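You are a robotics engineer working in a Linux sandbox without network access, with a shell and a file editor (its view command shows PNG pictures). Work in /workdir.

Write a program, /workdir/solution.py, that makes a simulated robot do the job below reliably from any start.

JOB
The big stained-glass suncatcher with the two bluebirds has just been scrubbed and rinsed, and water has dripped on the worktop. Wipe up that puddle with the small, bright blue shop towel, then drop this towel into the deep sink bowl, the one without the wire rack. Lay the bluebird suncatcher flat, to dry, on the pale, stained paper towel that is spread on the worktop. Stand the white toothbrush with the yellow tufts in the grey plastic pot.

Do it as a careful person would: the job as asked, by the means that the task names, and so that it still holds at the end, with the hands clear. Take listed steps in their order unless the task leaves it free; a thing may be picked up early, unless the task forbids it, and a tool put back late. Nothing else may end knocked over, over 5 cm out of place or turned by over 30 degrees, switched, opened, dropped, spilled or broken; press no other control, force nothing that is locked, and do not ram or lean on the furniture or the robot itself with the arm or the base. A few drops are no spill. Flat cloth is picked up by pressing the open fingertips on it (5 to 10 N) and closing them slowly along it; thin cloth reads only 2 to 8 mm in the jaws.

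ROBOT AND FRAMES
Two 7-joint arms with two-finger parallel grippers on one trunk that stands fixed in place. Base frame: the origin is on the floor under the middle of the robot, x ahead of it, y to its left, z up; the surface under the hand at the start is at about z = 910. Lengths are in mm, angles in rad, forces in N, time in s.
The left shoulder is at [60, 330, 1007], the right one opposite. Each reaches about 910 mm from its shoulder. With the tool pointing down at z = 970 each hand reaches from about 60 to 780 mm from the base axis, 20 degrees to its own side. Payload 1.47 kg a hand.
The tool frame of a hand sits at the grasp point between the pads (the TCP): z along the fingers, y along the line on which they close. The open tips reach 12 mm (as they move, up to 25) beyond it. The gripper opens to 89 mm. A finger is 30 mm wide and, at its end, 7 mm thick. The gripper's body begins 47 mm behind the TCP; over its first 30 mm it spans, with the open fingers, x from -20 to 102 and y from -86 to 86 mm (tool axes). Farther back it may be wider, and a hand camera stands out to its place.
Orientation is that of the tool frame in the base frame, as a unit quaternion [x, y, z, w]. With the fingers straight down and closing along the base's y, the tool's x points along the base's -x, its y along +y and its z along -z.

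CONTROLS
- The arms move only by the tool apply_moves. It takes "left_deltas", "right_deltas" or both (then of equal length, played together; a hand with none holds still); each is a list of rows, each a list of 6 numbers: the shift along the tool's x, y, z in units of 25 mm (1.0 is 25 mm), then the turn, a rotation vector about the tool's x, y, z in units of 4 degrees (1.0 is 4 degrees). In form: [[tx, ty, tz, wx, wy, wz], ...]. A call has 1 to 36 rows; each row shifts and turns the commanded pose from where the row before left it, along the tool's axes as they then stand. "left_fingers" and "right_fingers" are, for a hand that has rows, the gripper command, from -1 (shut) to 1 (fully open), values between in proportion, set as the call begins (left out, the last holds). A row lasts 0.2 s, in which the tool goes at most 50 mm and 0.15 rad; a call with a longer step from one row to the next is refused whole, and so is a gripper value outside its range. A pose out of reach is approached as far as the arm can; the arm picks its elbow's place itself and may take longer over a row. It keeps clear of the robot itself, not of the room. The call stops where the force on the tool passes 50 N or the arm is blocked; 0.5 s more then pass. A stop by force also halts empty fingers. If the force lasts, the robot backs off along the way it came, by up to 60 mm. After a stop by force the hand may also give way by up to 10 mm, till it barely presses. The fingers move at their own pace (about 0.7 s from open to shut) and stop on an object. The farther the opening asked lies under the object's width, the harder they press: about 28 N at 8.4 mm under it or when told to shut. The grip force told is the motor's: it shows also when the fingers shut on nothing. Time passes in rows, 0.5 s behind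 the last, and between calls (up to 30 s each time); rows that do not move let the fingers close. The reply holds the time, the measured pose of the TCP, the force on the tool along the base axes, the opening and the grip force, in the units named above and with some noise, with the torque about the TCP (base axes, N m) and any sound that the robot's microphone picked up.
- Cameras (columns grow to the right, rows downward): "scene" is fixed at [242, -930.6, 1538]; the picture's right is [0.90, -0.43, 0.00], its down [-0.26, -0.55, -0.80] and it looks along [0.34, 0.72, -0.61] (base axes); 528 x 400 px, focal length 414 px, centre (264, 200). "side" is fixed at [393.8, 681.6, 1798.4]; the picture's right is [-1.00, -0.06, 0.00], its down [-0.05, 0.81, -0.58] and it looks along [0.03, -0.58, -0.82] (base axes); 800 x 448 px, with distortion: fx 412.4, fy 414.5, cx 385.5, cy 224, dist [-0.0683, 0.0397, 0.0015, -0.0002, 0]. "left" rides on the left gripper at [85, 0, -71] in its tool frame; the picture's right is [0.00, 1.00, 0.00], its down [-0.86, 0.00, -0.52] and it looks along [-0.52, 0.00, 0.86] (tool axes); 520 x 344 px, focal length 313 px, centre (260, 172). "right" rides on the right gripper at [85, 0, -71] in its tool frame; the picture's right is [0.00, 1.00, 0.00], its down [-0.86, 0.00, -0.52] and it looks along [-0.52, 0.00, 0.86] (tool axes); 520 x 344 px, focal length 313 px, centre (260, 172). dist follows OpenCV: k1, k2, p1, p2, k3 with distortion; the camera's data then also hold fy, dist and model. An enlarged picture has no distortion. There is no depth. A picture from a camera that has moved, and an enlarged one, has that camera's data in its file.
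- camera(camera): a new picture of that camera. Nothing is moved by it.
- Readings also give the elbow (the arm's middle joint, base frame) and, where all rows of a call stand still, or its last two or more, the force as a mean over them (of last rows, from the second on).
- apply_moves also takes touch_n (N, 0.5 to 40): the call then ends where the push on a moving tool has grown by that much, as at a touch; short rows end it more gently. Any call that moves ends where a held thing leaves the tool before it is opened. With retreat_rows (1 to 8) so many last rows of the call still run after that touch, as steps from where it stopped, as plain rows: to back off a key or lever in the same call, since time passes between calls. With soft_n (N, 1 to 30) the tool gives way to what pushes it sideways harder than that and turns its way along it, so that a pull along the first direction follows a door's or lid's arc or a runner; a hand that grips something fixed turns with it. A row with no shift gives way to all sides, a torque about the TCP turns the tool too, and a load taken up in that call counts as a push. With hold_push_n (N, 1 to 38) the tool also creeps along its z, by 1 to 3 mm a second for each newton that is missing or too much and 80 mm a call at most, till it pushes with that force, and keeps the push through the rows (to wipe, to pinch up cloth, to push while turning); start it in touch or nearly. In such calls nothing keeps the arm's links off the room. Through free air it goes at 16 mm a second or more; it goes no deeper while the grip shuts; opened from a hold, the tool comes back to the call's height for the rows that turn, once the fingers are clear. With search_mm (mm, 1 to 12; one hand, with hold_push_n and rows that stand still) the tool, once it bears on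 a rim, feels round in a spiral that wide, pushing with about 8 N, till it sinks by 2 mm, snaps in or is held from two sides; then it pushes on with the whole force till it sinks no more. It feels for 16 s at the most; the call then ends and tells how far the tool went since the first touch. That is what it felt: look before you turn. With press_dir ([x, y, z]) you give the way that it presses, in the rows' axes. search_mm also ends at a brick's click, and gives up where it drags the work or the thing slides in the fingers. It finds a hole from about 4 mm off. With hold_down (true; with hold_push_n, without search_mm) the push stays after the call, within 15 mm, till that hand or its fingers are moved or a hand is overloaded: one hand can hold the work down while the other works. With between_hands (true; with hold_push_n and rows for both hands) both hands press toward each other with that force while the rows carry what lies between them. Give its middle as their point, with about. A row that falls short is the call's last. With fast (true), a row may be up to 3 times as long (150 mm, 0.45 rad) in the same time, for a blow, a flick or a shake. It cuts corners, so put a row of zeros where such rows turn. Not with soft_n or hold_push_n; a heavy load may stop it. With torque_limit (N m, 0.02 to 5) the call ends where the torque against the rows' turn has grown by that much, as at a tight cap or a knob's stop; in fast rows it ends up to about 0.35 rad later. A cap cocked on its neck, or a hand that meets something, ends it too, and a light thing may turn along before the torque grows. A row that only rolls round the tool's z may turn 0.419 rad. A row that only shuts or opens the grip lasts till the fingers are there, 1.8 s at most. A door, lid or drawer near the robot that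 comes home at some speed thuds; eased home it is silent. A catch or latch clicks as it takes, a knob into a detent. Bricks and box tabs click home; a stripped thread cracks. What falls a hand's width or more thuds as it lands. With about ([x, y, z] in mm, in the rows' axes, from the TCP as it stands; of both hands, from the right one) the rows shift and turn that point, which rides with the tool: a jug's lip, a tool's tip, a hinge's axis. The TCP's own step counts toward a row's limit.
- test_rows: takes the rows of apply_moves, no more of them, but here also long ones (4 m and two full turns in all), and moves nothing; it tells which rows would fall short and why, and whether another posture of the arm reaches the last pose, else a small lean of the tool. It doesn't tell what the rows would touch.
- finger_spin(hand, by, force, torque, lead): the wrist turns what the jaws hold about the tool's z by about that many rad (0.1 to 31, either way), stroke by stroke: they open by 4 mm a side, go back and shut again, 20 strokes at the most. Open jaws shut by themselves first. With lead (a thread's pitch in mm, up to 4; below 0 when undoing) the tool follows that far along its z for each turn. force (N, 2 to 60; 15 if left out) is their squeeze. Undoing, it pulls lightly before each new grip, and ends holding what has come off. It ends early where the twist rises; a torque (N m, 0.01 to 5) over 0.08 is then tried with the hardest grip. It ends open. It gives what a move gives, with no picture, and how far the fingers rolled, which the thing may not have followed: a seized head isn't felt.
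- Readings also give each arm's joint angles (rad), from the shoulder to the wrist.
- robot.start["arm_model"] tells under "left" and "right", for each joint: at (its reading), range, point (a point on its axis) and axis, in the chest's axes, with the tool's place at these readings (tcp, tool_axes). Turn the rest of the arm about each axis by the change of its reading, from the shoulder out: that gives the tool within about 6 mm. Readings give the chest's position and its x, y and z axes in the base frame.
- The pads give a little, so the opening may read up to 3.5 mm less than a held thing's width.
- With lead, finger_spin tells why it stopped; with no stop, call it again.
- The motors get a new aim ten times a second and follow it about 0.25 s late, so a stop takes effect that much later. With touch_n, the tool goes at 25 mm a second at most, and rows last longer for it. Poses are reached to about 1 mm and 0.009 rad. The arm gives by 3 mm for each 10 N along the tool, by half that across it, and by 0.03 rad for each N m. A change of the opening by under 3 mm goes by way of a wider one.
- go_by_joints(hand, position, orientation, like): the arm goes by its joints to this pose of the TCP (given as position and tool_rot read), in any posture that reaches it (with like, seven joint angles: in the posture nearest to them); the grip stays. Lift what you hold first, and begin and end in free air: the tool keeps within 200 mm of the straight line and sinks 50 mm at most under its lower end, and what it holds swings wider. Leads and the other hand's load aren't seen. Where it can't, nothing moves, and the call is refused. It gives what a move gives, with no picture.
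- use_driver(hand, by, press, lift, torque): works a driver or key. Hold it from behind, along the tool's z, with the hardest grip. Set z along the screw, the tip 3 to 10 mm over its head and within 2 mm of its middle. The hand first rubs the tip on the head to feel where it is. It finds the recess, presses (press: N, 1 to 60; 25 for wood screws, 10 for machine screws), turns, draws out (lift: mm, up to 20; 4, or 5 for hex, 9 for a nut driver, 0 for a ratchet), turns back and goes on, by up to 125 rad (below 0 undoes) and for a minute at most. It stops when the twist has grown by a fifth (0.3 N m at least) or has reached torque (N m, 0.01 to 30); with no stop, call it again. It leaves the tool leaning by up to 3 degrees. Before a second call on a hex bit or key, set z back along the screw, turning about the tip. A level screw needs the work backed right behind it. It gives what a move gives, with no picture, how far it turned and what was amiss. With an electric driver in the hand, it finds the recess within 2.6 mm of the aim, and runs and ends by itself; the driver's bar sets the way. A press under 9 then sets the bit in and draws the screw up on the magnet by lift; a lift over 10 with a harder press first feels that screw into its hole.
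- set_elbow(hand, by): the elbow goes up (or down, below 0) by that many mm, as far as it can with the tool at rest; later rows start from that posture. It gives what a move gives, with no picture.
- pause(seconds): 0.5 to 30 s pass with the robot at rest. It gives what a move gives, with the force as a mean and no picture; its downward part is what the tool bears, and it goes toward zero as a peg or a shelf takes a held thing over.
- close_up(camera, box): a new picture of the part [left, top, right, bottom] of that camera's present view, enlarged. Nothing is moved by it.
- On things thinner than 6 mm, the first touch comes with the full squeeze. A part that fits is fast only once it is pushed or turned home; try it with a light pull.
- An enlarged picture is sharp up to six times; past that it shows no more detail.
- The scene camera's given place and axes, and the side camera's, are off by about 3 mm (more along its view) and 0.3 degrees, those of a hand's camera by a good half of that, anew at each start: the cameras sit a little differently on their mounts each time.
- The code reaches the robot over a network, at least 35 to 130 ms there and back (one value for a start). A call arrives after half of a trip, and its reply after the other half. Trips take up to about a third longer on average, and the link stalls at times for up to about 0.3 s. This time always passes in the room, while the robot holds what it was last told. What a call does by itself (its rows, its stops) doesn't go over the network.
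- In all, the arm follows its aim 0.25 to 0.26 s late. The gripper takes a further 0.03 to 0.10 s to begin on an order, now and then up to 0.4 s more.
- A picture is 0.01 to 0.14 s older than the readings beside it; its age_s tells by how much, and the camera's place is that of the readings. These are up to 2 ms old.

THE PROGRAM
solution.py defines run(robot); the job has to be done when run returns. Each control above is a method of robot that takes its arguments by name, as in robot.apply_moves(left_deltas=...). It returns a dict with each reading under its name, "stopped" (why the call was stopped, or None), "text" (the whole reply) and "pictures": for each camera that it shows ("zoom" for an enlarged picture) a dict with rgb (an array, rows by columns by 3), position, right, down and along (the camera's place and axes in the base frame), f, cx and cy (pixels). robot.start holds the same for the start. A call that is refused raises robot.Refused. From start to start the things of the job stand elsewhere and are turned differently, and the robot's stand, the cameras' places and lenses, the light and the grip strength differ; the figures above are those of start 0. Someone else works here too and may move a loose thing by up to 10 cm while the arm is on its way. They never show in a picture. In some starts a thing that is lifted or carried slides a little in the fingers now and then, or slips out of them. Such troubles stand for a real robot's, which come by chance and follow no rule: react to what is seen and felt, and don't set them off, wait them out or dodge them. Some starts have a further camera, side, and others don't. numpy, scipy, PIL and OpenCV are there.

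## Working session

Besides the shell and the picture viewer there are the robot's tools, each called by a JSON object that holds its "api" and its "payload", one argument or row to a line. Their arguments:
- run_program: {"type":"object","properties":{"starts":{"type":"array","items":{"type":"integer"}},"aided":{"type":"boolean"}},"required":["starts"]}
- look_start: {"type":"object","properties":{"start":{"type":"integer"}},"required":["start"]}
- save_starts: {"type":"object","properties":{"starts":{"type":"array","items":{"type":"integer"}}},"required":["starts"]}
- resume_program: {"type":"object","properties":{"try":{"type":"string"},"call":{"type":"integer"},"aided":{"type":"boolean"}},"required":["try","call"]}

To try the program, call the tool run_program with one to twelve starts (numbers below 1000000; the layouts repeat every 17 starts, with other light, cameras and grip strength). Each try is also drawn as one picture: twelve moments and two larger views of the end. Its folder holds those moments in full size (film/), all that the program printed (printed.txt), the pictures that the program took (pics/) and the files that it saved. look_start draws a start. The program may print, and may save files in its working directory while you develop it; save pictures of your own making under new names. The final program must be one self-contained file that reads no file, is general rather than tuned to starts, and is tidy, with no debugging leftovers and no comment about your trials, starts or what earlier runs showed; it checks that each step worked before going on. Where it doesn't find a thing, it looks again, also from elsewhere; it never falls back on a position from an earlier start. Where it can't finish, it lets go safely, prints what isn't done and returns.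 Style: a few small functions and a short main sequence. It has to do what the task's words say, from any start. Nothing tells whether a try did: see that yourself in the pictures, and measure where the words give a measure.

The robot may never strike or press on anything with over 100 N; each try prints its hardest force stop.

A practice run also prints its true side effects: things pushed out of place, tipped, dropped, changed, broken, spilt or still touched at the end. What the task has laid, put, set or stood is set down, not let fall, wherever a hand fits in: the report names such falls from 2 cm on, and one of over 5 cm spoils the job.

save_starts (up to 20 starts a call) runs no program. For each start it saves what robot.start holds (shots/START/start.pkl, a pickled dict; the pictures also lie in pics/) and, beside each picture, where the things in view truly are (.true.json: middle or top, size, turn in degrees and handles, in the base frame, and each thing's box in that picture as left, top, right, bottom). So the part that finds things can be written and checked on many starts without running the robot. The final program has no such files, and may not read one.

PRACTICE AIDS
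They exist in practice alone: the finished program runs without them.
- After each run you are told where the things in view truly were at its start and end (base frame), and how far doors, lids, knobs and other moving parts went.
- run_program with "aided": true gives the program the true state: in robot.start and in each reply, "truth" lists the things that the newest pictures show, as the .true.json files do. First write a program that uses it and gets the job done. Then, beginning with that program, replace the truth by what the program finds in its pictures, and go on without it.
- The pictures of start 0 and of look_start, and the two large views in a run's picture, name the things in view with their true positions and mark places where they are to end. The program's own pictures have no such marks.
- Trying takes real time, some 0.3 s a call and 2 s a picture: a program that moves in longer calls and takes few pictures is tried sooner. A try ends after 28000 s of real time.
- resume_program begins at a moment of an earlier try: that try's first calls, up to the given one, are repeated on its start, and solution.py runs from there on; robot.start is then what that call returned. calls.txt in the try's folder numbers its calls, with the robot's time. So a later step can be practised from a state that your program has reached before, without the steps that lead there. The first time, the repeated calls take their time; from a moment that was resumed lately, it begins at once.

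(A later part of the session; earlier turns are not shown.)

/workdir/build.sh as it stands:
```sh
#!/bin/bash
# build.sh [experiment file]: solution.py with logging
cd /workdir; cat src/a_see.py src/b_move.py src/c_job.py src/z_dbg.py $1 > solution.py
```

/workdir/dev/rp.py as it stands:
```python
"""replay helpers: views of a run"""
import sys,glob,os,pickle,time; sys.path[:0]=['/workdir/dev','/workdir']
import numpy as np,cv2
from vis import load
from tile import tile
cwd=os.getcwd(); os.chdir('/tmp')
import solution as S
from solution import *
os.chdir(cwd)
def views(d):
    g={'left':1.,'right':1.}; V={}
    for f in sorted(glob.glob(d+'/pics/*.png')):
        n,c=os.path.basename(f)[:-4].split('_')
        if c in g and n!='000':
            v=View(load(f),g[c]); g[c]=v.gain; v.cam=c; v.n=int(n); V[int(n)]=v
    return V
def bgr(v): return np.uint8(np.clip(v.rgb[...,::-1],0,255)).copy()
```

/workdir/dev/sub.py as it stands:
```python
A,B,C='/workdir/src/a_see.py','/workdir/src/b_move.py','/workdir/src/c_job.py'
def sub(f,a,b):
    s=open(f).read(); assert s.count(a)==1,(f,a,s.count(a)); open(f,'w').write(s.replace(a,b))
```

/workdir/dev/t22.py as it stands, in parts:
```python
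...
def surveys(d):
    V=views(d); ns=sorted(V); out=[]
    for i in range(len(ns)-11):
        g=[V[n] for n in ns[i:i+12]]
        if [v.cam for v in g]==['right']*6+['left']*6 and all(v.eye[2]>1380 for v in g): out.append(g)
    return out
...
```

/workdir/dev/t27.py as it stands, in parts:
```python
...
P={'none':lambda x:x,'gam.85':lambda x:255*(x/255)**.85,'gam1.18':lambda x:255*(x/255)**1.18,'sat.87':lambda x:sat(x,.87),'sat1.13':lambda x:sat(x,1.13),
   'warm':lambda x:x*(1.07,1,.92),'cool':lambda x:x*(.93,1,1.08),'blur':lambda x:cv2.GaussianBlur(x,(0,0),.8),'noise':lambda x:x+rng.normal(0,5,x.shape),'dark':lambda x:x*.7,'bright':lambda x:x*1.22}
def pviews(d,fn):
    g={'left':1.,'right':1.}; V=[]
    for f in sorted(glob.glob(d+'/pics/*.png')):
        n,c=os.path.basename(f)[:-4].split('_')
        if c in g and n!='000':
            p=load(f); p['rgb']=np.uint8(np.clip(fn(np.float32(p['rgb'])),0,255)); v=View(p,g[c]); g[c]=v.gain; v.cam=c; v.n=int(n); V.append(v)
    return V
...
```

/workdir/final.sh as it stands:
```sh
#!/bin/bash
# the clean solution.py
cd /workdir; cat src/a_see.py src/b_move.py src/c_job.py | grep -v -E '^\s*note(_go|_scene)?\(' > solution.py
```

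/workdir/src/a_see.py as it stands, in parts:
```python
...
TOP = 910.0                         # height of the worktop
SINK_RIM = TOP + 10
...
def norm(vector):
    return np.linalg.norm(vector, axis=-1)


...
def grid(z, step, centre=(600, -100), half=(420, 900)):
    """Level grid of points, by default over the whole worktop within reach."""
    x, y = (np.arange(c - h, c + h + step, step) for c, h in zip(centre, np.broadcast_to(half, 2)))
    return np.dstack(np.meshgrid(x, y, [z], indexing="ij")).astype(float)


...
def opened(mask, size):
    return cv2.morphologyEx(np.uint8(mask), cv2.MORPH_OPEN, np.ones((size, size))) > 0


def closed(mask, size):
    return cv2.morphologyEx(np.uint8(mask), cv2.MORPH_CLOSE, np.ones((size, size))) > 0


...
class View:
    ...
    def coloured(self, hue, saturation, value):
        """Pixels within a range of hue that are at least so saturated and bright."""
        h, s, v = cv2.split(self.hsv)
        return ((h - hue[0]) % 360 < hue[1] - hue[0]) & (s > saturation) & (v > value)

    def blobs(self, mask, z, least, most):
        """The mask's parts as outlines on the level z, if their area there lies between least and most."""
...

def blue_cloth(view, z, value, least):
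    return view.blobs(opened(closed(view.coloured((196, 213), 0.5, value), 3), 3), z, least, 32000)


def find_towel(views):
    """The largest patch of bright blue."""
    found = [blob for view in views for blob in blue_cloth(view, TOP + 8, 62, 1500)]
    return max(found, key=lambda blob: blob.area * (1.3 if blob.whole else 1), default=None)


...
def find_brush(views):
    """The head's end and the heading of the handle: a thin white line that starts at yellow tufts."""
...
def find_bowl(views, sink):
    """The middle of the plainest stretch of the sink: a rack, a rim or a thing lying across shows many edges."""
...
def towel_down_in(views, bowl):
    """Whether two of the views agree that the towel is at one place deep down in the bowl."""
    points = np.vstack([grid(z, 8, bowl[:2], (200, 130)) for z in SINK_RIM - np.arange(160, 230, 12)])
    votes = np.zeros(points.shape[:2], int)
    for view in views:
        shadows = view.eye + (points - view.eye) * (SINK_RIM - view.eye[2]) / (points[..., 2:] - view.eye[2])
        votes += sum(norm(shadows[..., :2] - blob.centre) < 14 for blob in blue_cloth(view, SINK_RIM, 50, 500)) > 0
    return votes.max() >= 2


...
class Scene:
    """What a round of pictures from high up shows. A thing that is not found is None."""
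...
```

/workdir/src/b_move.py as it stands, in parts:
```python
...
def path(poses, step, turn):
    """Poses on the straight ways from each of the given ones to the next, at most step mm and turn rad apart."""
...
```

```bash
cd /workdir && cat > dev/t30.py <<'EOF'
import sys; sys.path.insert(0,'/workdir/dev')
from t27 import *
def new(view,z,green,least):
    blue=view.coloured((196,222),.5,0)&(cv2.blur(view.rgb[...,1],(3,3))>green)
    return view.blobs(opened(closed(blue,3),3),z,least,32000)
def one(d):
    out=[]
    for name in ('none','gam1.18','gam.85','sat.87'):
        V=pviews(d,P[name]); tw=find_towel(V[:12]); s=d[-3:]+' '+name.ljust(8)
        for green in (55,65):
            B=[b for v in V[:12] for b in new(v,TOP+8,green,300)]
            t=max(B,key=lambda b:b.area*(1.3 if b.whole else 1)); c=max(new(V[15],TOP+8,green,1500),key=lambda b:b.area)
            s+=' | %d tow %d %s close %d %s other %d'%(green,t.area,np.round(t.centre),c.area,np.round(c.centre),max([b.area for b in B if norm(b.centre-t.centre)>100],default=0))
        near=lambda B:sorted([int(b.area) for b in B if b.centre[0]<560 and b.centre[1]<tw.centre[1]-150 and b.centre[1]>tw.centre[1]-520])[::-1][:3]
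        s+=' | sink old %s'%near([b for v in V[19:31] for b in blue_cloth(v,SINK_RIM,50,500)])
        for green in (30,40): s+=' %d %s'%(green,near([b for v in V[19:31] for b in new(v,SINK_RIM,green,500)]))
        out.append(s)
    return out
if __name__=='__main__':
    with Pool(2) as p:
        for o in p.imap(one,sys.argv[1:]): print('\n'.join(o),flush=True)
EOF
python3 dev/t30.py runs/022_start30[13457] runs/019_start214
```

```text
301 none     | 55 tow 21398 [860. -67.] close 20950 [859. -66.] other 592 | 65 tow 21253 [860. -67.] close 20621 [859. -65.] other 426 | sink old [3092, 3004, 2944] 30 [3162, 3062, 2968] 40 [2951, 2814, 2735]
301 gam1.18  | 55 tow 21863 [859. -67.] close 20778 [859. -65.] other 3988 | 65 tow 21613 [859. -67.] close 18295 [866. -59.] other 3898 | sink old [3216, 3120, 3016] 30 [3157, 3081, 3068] 40 [3093, 2836, 1987]
301 gam.85   | 55 tow 16807 [857. -65.] close 21134 [858. -66.] other 832 | 65 tow 16697 [857. -65.] close 20672 [859. -66.] other 0 | sink old [2896, 2660, 2566] 30 [2930, 2904, 2703] 40 [2905, 2511, 2468]
301 sat.87   | 55 tow 14801 [857. -67.] close 20801 [859. -66.] other 395 | 65 tow 14686 [857. -67.] close 20566 [859. -66.] other 0 | sink old [2774, 2486, 2416] 30 [2905, 2667, 2611] 40 [2566, 2493, 2358]
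303 none     | 55 tow 22163 [915.  81.] close 21691 [912.  85.] other 0 | 65 tow 21936 [915.  81.] close 21626 [912.  85.] other 0 | sink old [2301, 2264, 2151] 30 [2407, 2313, 2224] 40 [2227, 2054, 1976]
303 gam1.18  | 55 tow 22582 [914.  80.] close 21800 [912.  85.] other 2748 | 65 tow 22243 [913.  80.] close 21713 [912.  85.] other 2517 | sink old [2317, 2209, 2087] 30 [2396, 2175, 2113] 40 [2083, 1737, 755]
303 gam.85   | 55 tow 5129 [921.  41.] close 21342 [913.  85.] other 704 | 65 tow 5109 [921.  41.] close 21270 [913.  85.] other 0 | sink old [2235, 2017, 1918] 30 [2325, 2043, 1971] 40 [2030, 1979, 1904]
303 sat.87   | 55 tow 5375 [919. 126.] close 21336 [913.  85.] other 0 | 65 tow 5317 [919. 126.] close 21275 [912.  85.] other 0 | sink old [1909, 1849, 1751] 30 [2288, 2005, 1967] 40 [1812, 1812, 1490]
304 none     | 55 tow 21313 [862.  34.] close 22245 [862.  36.] other 377 | 65 tow 21082 [861.  34.] close 22197 [862.  36.] other 0 | sink old [2595, 2449, 2347] 30 [2598, 2563, 2481] 40 [2598, 2363, 1787]
304 gam1.18  | 55 tow 21890 [861.  35.] close 22363 [861.  36.] other 3910 | 65 tow 21704 [860.  35.] close 22271 [861.  35.] other 3798 | sink old [2740, 2588, 2348] 30 [2777, 2617, 2315] 40 [2375, 1870, 909]
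304 gam.85   | 55 tow 15438 [864.  34.] close 22020 [862.  36.] other 818 | 65 tow 15272 [863.  34.] close 21961 [862.  36.] other 0 | sink old [2424, 2277, 2250] 30 [2477, 2321, 2281] 40 [2281, 2230, 2019]
304 sat.87   | 55 tow 15797 [864.  34.] close 21950 [862.  36.] other 359 | 65 tow 15612 [864.  33.] close 21906 [862.  36.] other 0 | sink old [2224, 2122, 2002] 30 [2305, 2266, 2262] 40 [2160, 2129, 1399]
305 none     | 55 tow 21592 [ 914. -317.] close 21671 [ 912. -313.] other 753 | 65 tow 21367 [ 913. -316.] close 21136 [ 913. -313.] other 689 | sink old [2655, 2648, 1210] 30 [2756, 2687, 1351] 40 [2552, 2455, 1125]
305 gam1.18  | 55 tow 22113 [ 913. -316.] close 21272 [ 913. -313.] other 4445 | 65 tow 21804 [ 912. -316.] close 19134 [ 917. -315.] other 4286 | sink old [2698, 2655, 1198] 30 [2736, 2606, 1185] 40 [2300, 2163, 910]
305 gam.85   | 55 tow 17642 [ 920. -318.] close 21873 [ 911. -313.] other 1413 | 65 tow 17479 [ 919. -318.] close 21415 [ 912. -313.] other 404 | sink old [2523, 2512, 1251] 30 [2968, 2574, 1270] 40 [2492, 2470, 1145]
305 sat.87   | 55 tow 17537 [ 919. -318.] close 21535 [ 912. -313.] other 775 | 65 tow 17320 [ 918. -318.] close 21049 [ 913. -313.] other 0 | sink old [2419, 2394, 1142] 30 [2559, 2499, 1275] 40 [2394, 2313, 1081]
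307 none     | 55 tow 21077 [ 911. -117.] close 20814 [ 913. -115.] other 388 | 65 tow 20853 [ 911. -117.] close 20346 [ 913. -115.] other 346 | sink old [4361, 4059, 3373] 30 [4514, 4476, 3449] 40 [4264, 3231, 3220]
307 gam1.18  | 55 tow 21824 [ 910. -117.] close 20542 [ 913. -115.] other 2254 | 65 tow 21526 [ 909. -117.] close 18935 [ 917. -113.] other 1845 | sink old [4505, 3744, 3519] 30 [4599, 3695, 3585] 40 [3716, 3235, 3159]
307 gam.85   | 55 tow 4010 [ 921. -155.] close 21079 [ 912. -115.] other 565 | 65 tow 3883 [ 919. -156.] close 20510 [ 913. -115.] other 484 | sink old [3949, 3437, 2802] 30 [4147, 3594, 2878] 40 [4000, 3425, 2811]
307 sat.87   | 55 tow 3753 [ 926. -159.] close 20613 [ 913. -115.] other 654 | 65 tow 3725 [ 925. -159.] close 20218 [ 913. -115.] other 611 | sink old [3825, 3102, 2670] 30 [4107, 4021, 2740] 40 [3775, 2616, 2555]
214 none     | 55 tow 21516 [ 863. -116.] close 21282 [ 863. -115.] other 490 | 65 tow 21278 [ 862. -116.] close 20850 [ 864. -115.] other 0 | sink old [3008, 2765, 2664] 30 [3086, 2843, 2683] 40 [2970, 2664, 2536]
214 gam1.18  | 55 tow 21917 [ 861. -117.] close 21025 [ 864. -115.] other 4323 | 65 tow 21643 [ 861. -117.] close 19182 [ 868. -112.] other 4084 | sink old [3145, 2840, 2838] 30 [3223, 2897, 2853] 40 [2705, 2654, 2163]
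214 gam.85   | 55 tow 14812 [ 866. -116.] close 21504 [ 862. -115.] other 0 | 65 tow 14511 [ 864. -116.] close 20963 [ 863. -115.] other 0 | sink old [2681, 2614, 2050] 30 [2732, 2659, 2136] 40 [2695, 2623, 2056]
214 sat.87   | 55 tow 14586 [ 865. -116.] close 21082 [ 863. -115.] other 0 | 65 tow 14295 [ 864. -116.] close 20676 [ 864. -115.] other 0 | sink old [2645, 2530, 2319] 30 [2721, 2648, 2363] 40 [2626, 2340, 2321]
```

```bash
cd /workdir && python3 - <<'EOF'
import sys; sys.path.insert(0,'dev')
from sub import *
sub(A,'''def blue_cloth(view, z, value, least):
    return view.blobs(opened(closed(view.coloured((196, 213), 0.5, value), 3), 3), z, least, 32000)
''','''def blue_cloth(view, z, green, least):
    """Patches of blue with at least so much green in it, which dark blue things lack."""
    blue = view.coloured((196, 220), 0.43, 0) & (cv2.blur(view.rgb[..., 1], (3, 3)) > green)
    return view.blobs(opened(closed(blue, 3), 3), z, least, 32000)
''')
sub(A,'blue_cloth(view, TOP + 8, 62, 1500)','blue_cloth(view, TOP + 8, 58, 1500)')
sub(A,'blue_cloth(view, SINK_RIM, 50, 500)','blue_cloth(view, SINK_RIM, 32, 500)')
EOF
./build.sh; time python3 dev/t27.py runs/022_start30[12457] runs/022_start30[89] runs/022_start311 runs/019_start202 runs/019_start209 runs/019_start212 runs/019_start214 2>&1 | sed 's/array//g'
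```

```text
runs/022_start301 {'wet': ([356.18,  -4.54,  70.  ,  70.  ]), 'dry': ([0.]), 'in_bowl': ([100.,   0.]), 'on_paper': ([100.]), 'in_pot': ([100.,   0.])}
   warm {'puddle': ([-14.37,   8.56])}
   bright {'puddle': ([-16.98,  10.15])}
runs/022_start302 {'wet': ([359.27, -50.74,  72.  ,  70.  ]), 'dry': ([0.]), 'in_bowl': ([100.,   0.]), 'on_paper': ([100.]), 'in_pot': ([100.,   0.])}
   warm {'puddle': ([-14.44,   9.14])}
runs/022_start304 {'wet': ([358.86, 100.32,  68.  ,  70.  ]), 'dry': ([0.]), 'in_bowl': ([100.,   0.]), 'on_paper': ([100.]), 'in_pot': ([100.,   0.])}
   gam.85 {'in_bowl': ([  0., 100.])}
   sat1.13 {'in_bowl': ([  0., 100.])}
   blur {'bowl': ([  1.3 , -27.36,   0.  ])}
   bright {'in_bowl': ([  0., 100.])}
runs/022_start305 {'wet': ([ 409.01, -248.02,   72.  ,   70.  ]), 'dry': ([0.]), 'in_bowl': ([100.,   0.]), 'on_paper': ([100.]), 'in_pot': ([100.,   0.])}
   gam1.18 {'brush': ([-0.7 ,  6.36,  0.  ])}
   sat1.13 {'brush': ([-0.73,  6.08,  0.  ])}
   cool {'brush': ([-0.63,  6.11,  0.  ])}
   bright {'brush': ([-0.66,  6.31,  0.  ])}
runs/022_start307 {'wet': ([410.97, -53.78,  68.  ,  64.  ]), 'dry': ([0.]), 'in_bowl': ([100.,   0.]), 'on_paper': ([100.]), 'in_pot': ([100.,   0.])}
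runs/022_start308 {'wet': ([362.51,  -2.78,  70.  ,  70.  ]), 'dry': ([0.]), 'in_bowl': ([100.,   0.]), 'on_paper': ([100.]), 'in_pot': ([100.,   0.])}
   gam1.18 {'towel_c': ([8.64, 8.35])}
runs/022_start309 {'wet': ([360.04,  -2.82,  70.  ,  72.  ]), 'dry': ([0.]), 'in_bowl': ([100.,   0.]), 'on_paper': ([100.]), 'in_pot': ([100.,   0.])}
runs/022_start311 {'wet': ([358.51,  -2.79,  72.  ,  70.  ]), 'dry': ([0.]), 'in_bowl': ([100.,   0.]), 'on_paper': ([100.]), 'in_pot': ([100.,   0.])}
runs/019_start202 {'wet': ([357.43, 101.  ,  70.  ,  70.  ]), 'dry': ([0.]), 'in_bowl': ([100.,   0.]), 'on_paper': ([100.]), 'in_pot': ([100.,   0.])}
   gam1.18 {'sink': ([0., 6.])}
runs/019_start209 {'wet': ([362.74,   1.22,  70.  ,  70.  ]), 'dry': ([0.]), 'in_bowl': ([100.,   0.]), 'on_paper': ([100.]), 'in_pot': ([100.,   0.])}
runs/019_start212 {'wet': ([361.35,  -1.85,  68.  ,  70.  ]), 'dry': ([0.]), 'in_bowl': ([100.,   0.]), 'on_paper': ([100.]), 'in_pot': ([100.,   0.])}
runs/019_start214 {'wet': ([359.93, -51.37,  72.  ,  70.  ]), 'dry': ([0.]), 'in_bowl': ([100.,   0.]), 'on_paper': ([100.]), 'in_pot': ([100.,   0.])}
real	7m26.846s
user	14m16.204s
sys	0m20.592s
```

```bash
cd /workdir && cat > dev/t31.py <<'EOF'
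import sys; sys.path.insert(0,'/workdir/dev')
from t27 import *
def blobs(view,h,s,green):
    blue=view.coloured((196,h),s,0)&(cv2.blur(view.rgb[...,1],(3,3))>green)
    return view.blobs(opened(closed(blue,3),3),SINK_RIM,500,32000)
def votes(views,bowl,par):
    points = np.vstack([grid(z, 8, bowl[:2], (200, 130)) for z in SINK_RIM - np.arange(160, 230, 12)])
    votes = np.zeros(points.shape[:2], int); n=0
    for view in views:
        shadows = view.eye + (points - view.eye) * (SINK_RIM - view.eye[2]) / (points[..., 2:] - view.eye[2])
        B=blobs(view,*par); n+=sum(norm(b.centre-bowl[:2]-(150,0))<300 for b in B)
        votes += sum(norm(shadows[..., :2] - blob.centre) < 14 for blob in B) > 0
    return '%d(%d)'%(votes.max(),n)
PAR=[(220,.43,32),(220,.43,40),(220,.43,45),(213,.43,32),(215,.43,36)]
def one(d):
    out=[]; bowl=None
    for name in ('none','gam1.18','gam.85','sat1.13','bright'):
        V=pviews(d,P[name])
        if bowl is None: s=Scene(V[:12]); bowl=find_bowl(s.views,s.sink)
        out.append(d[-3:]+' '+name.ljust(8)+' | '.join(votes(V[19:31],bowl,p)+' / '+votes(V[:12],bowl,p) for p in PAR))
    return out
if __name__=='__main__':
    print(PAR)
    with Pool(2) as p:
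        for o in p.imap(one,sys.argv[1:]): print('\n'.join(o),flush=True)
EOF
python3 dev/t31.py runs/022_start30[13457] runs/019_start202
```

```text
[(220, 0.43, 32), (220, 0.43, 40), (220, 0.43, 45), (213, 0.43, 32), (215, 0.43, 36)]
301 none    5(10) / 1(4) | 5(7) / 1(1) | 5(6) / 0(0) | 5(8) / 1(2) | 5(7) / 1(2)
301 gam1.18 5(7) / 1(2) | 5(6) / 1(1) | 5(6) / 0(0) | 5(6) / 0(0) | 5(6) / 0(0)
301 gam.85  5(26) / 1(28) | 5(8) / 1(2) | 5(7) / 1(1) | 5(25) / 1(24) | 5(10) / 1(4)
301 sat1.13 5(10) / 1(3) | 5(6) / 1(2) | 5(6) / 1(1) | 5(6) / 1(1) | 5(6) / 1(1)
301 bright  5(10) / 1(4) | 5(6) / 1(1) | 5(6) / 0(0) | 5(7) / 1(2) | 5(8) / 1(2)
303 none    7(9) / 1(1) | 7(7) / 0(0) | 5(7) / 0(0) | 7(8) / 1(1) | 7(7) / 1(1)
303 gam1.18 7(7) / 0(0) | 4(5) / 0(0) | 3(4) / 0(0) | 7(7) / 0(0) | 6(6) / 0(0)
303 gam.85  7(18) / 1(11) | 6(6) / 1(1) | 6(7) / 0(0) | 7(17) / 1(9) | 7(11) / 1(2)
303 sat1.13 8(9) / 1(1) | 7(7) / 0(0) | 6(8) / 0(0) | 8(8) / 0(0) | 7(7) / 0(0)
303 bright  7(9) / 1(1) | 7(7) / 0(0) | 6(8) / 0(0) | 7(8) / 1(1) | 7(7) / 1(1)
304 none    6(8) / 1(3) | 6(6) / 0(0) | 4(4) / 0(0) | 6(7) / 1(1) | 6(7) / 0(0)
304 gam1.18 6(7) / 1(1) | 4(4) / 1(1) | 3(3) / 0(0) | 6(6) / 0(0) | 6(6) / 0(0)
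304 gam.85  5(23) / 2(24) | 5(6) / 1(1) | 5(6) / 0(0) | 5(24) / 1(19) | 5(9) / 1(5)
304 sat1.13 6(8) / 2(2) | 6(6) / 1(1) | 5(6) / 1(1) | 6(7) / 0(0) | 6(7) / 1(1)
304 bright  6(8) / 1(3) | 6(6) / 0(0) | 4(5) / 0(0) | 6(7) / 1(1) | 6(7) / 0(0)
305 none    3(4) / 1(1) | 3(3) / 0(0) | 3(3) / 0(0) | 3(3) / 0(0) | 3(3) / 0(0)
305 gam1.18 3(3) / 0(0) | 3(3) / 0(0) | 3(3) / 0(0) | 3(3) / 0(0) | 3(3) / 0(0)
305 gam.85  3(9) / 1(4) | 3(4) / 1(1) | 3(3) / 0(0) | 3(7) / 1(2) | 3(4) / 1(1)
305 sat1.13 3(4) / 1(1) | 3(3) / 0(0) | 3(3) / 0(0) | 3(3) / 0(0) | 3(3) / 0(0)
305 bright  3(4) / 1(1) | 3(3) / 0(0) | 3(3) / 0(0) | 3(3) / 0(0) | 3(3) / 0(0)
307 none    6(8) / 1(2) | 6(7) / 1(1) | 6(6) / 0(0) | 6(7) / 1(1) | 6(7) / 1(1)
307 gam1.18 6(7) / 1(1) | 6(7) / 1(1) | 6(6) / 1(1) | 6(6) / 0(0) | 6(6) / 1(1)
307 gam.85  6(24) / 1(17) | 6(7) / 1(1) | 6(7) / 1(1) | 6(20) / 1(19) | 6(9) / 1(4)
307 sat1.13 6(8) / 1(1) | 6(7) / 1(1) | 6(7) / 1(1) | 6(6) / 1(1) | 6(7) / 1(1)
307 bright  6(8) / 1(3) | 6(7) / 1(1) | 6(7) / 0(0) | 6(7) / 1(1) | 6(7) / 1(1)
202 none    6(8) / 1(3) | 5(5) / 1(1) | 3(3) / 0(0) | 6(7) / 1(1) | 6(6) / 1(1)
202 gam1.18 5(6) / 1(1) | 3(4) / 0(0) | 0(0) / 0(0) | 4(4) / 0(0) | 4(4) / 0(0)
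202 gam.85  6(23) / 1(20) | 6(7) / 1(2) | 4(4) / 1(1) | 6(19) / 2(16) | 6(9) / 1(4)
202 sat1.13 6(8) / 1(2) | 5(6) / 1(1) | 5(6) / 0(0) | 6(6) / 0(0) | 6(6) / 0(0)
202 bright  6(9) / 1(3) | 5(5) / 1(1) | 4(4) / 1(1) | 6(7) / 1(1) | 6(6) / 1(1)
```

```bash
cd /workdir && sed -i 's/blue_cloth(view, SINK_RIM, 32, 500)/blue_cloth(view, SINK_RIM, 40, 500)/' src/a_see.py && ./final.sh && grep -c note solution.py; awk 'length>120' solution.py | wc -l; cp solution.py dev/final_v2.py
cat > dev/t32.py <<'EOF'
import sys; sys.path.insert(0,'/workdir/dev')
from t22 import *
for d in sys.argv[1:]:
    V=views(d); G=surveys(d); ins={v.n for g in G for v in g}
    ev=[(g[0].n,'survey',find_brush(g)) for g in G]+[(n,'close',find_brush([v])) for n,v in V.items() if n not in ins and n>G[2][0].n]
    print(d,[(n,k,b and (np.round(b.point[:2]).tolist(),int(b.heading))) for n,k,b in sorted(ev,key=lambda e:e[0])][2:])
EOF
python3 dev/t32.py runs/022_start300 runs/022_start310
```

```text
0
0
runs/022_start300 [(176, 'survey', ([401.0, 54.0], 90)), (205, 'close', ([399.0, 59.0], 90)), (220, 'survey', ([456.0, 34.0], 96)), (249, 'close', None), (252, 'close', None), (255, 'close', None), (259, 'close', ([453.0, 36.0], 96)), (273, 'close', None), (285, 'survey', ([840.0, 147.0], 146))]
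runs/022_start310 [(176, 'survey', ([352.0, 59.0], 90)), (205, 'close', ([350.0, 61.0], 90)), (220, 'survey', ([235.0, 87.0], 66)), (249, 'close', None), (252, 'close', None), (255, 'close', None), (259, 'close', ([231.0, 87.0], 65)), (274, 'close', None), (285, 'survey', ([753.0, 166.0], 155))]
```

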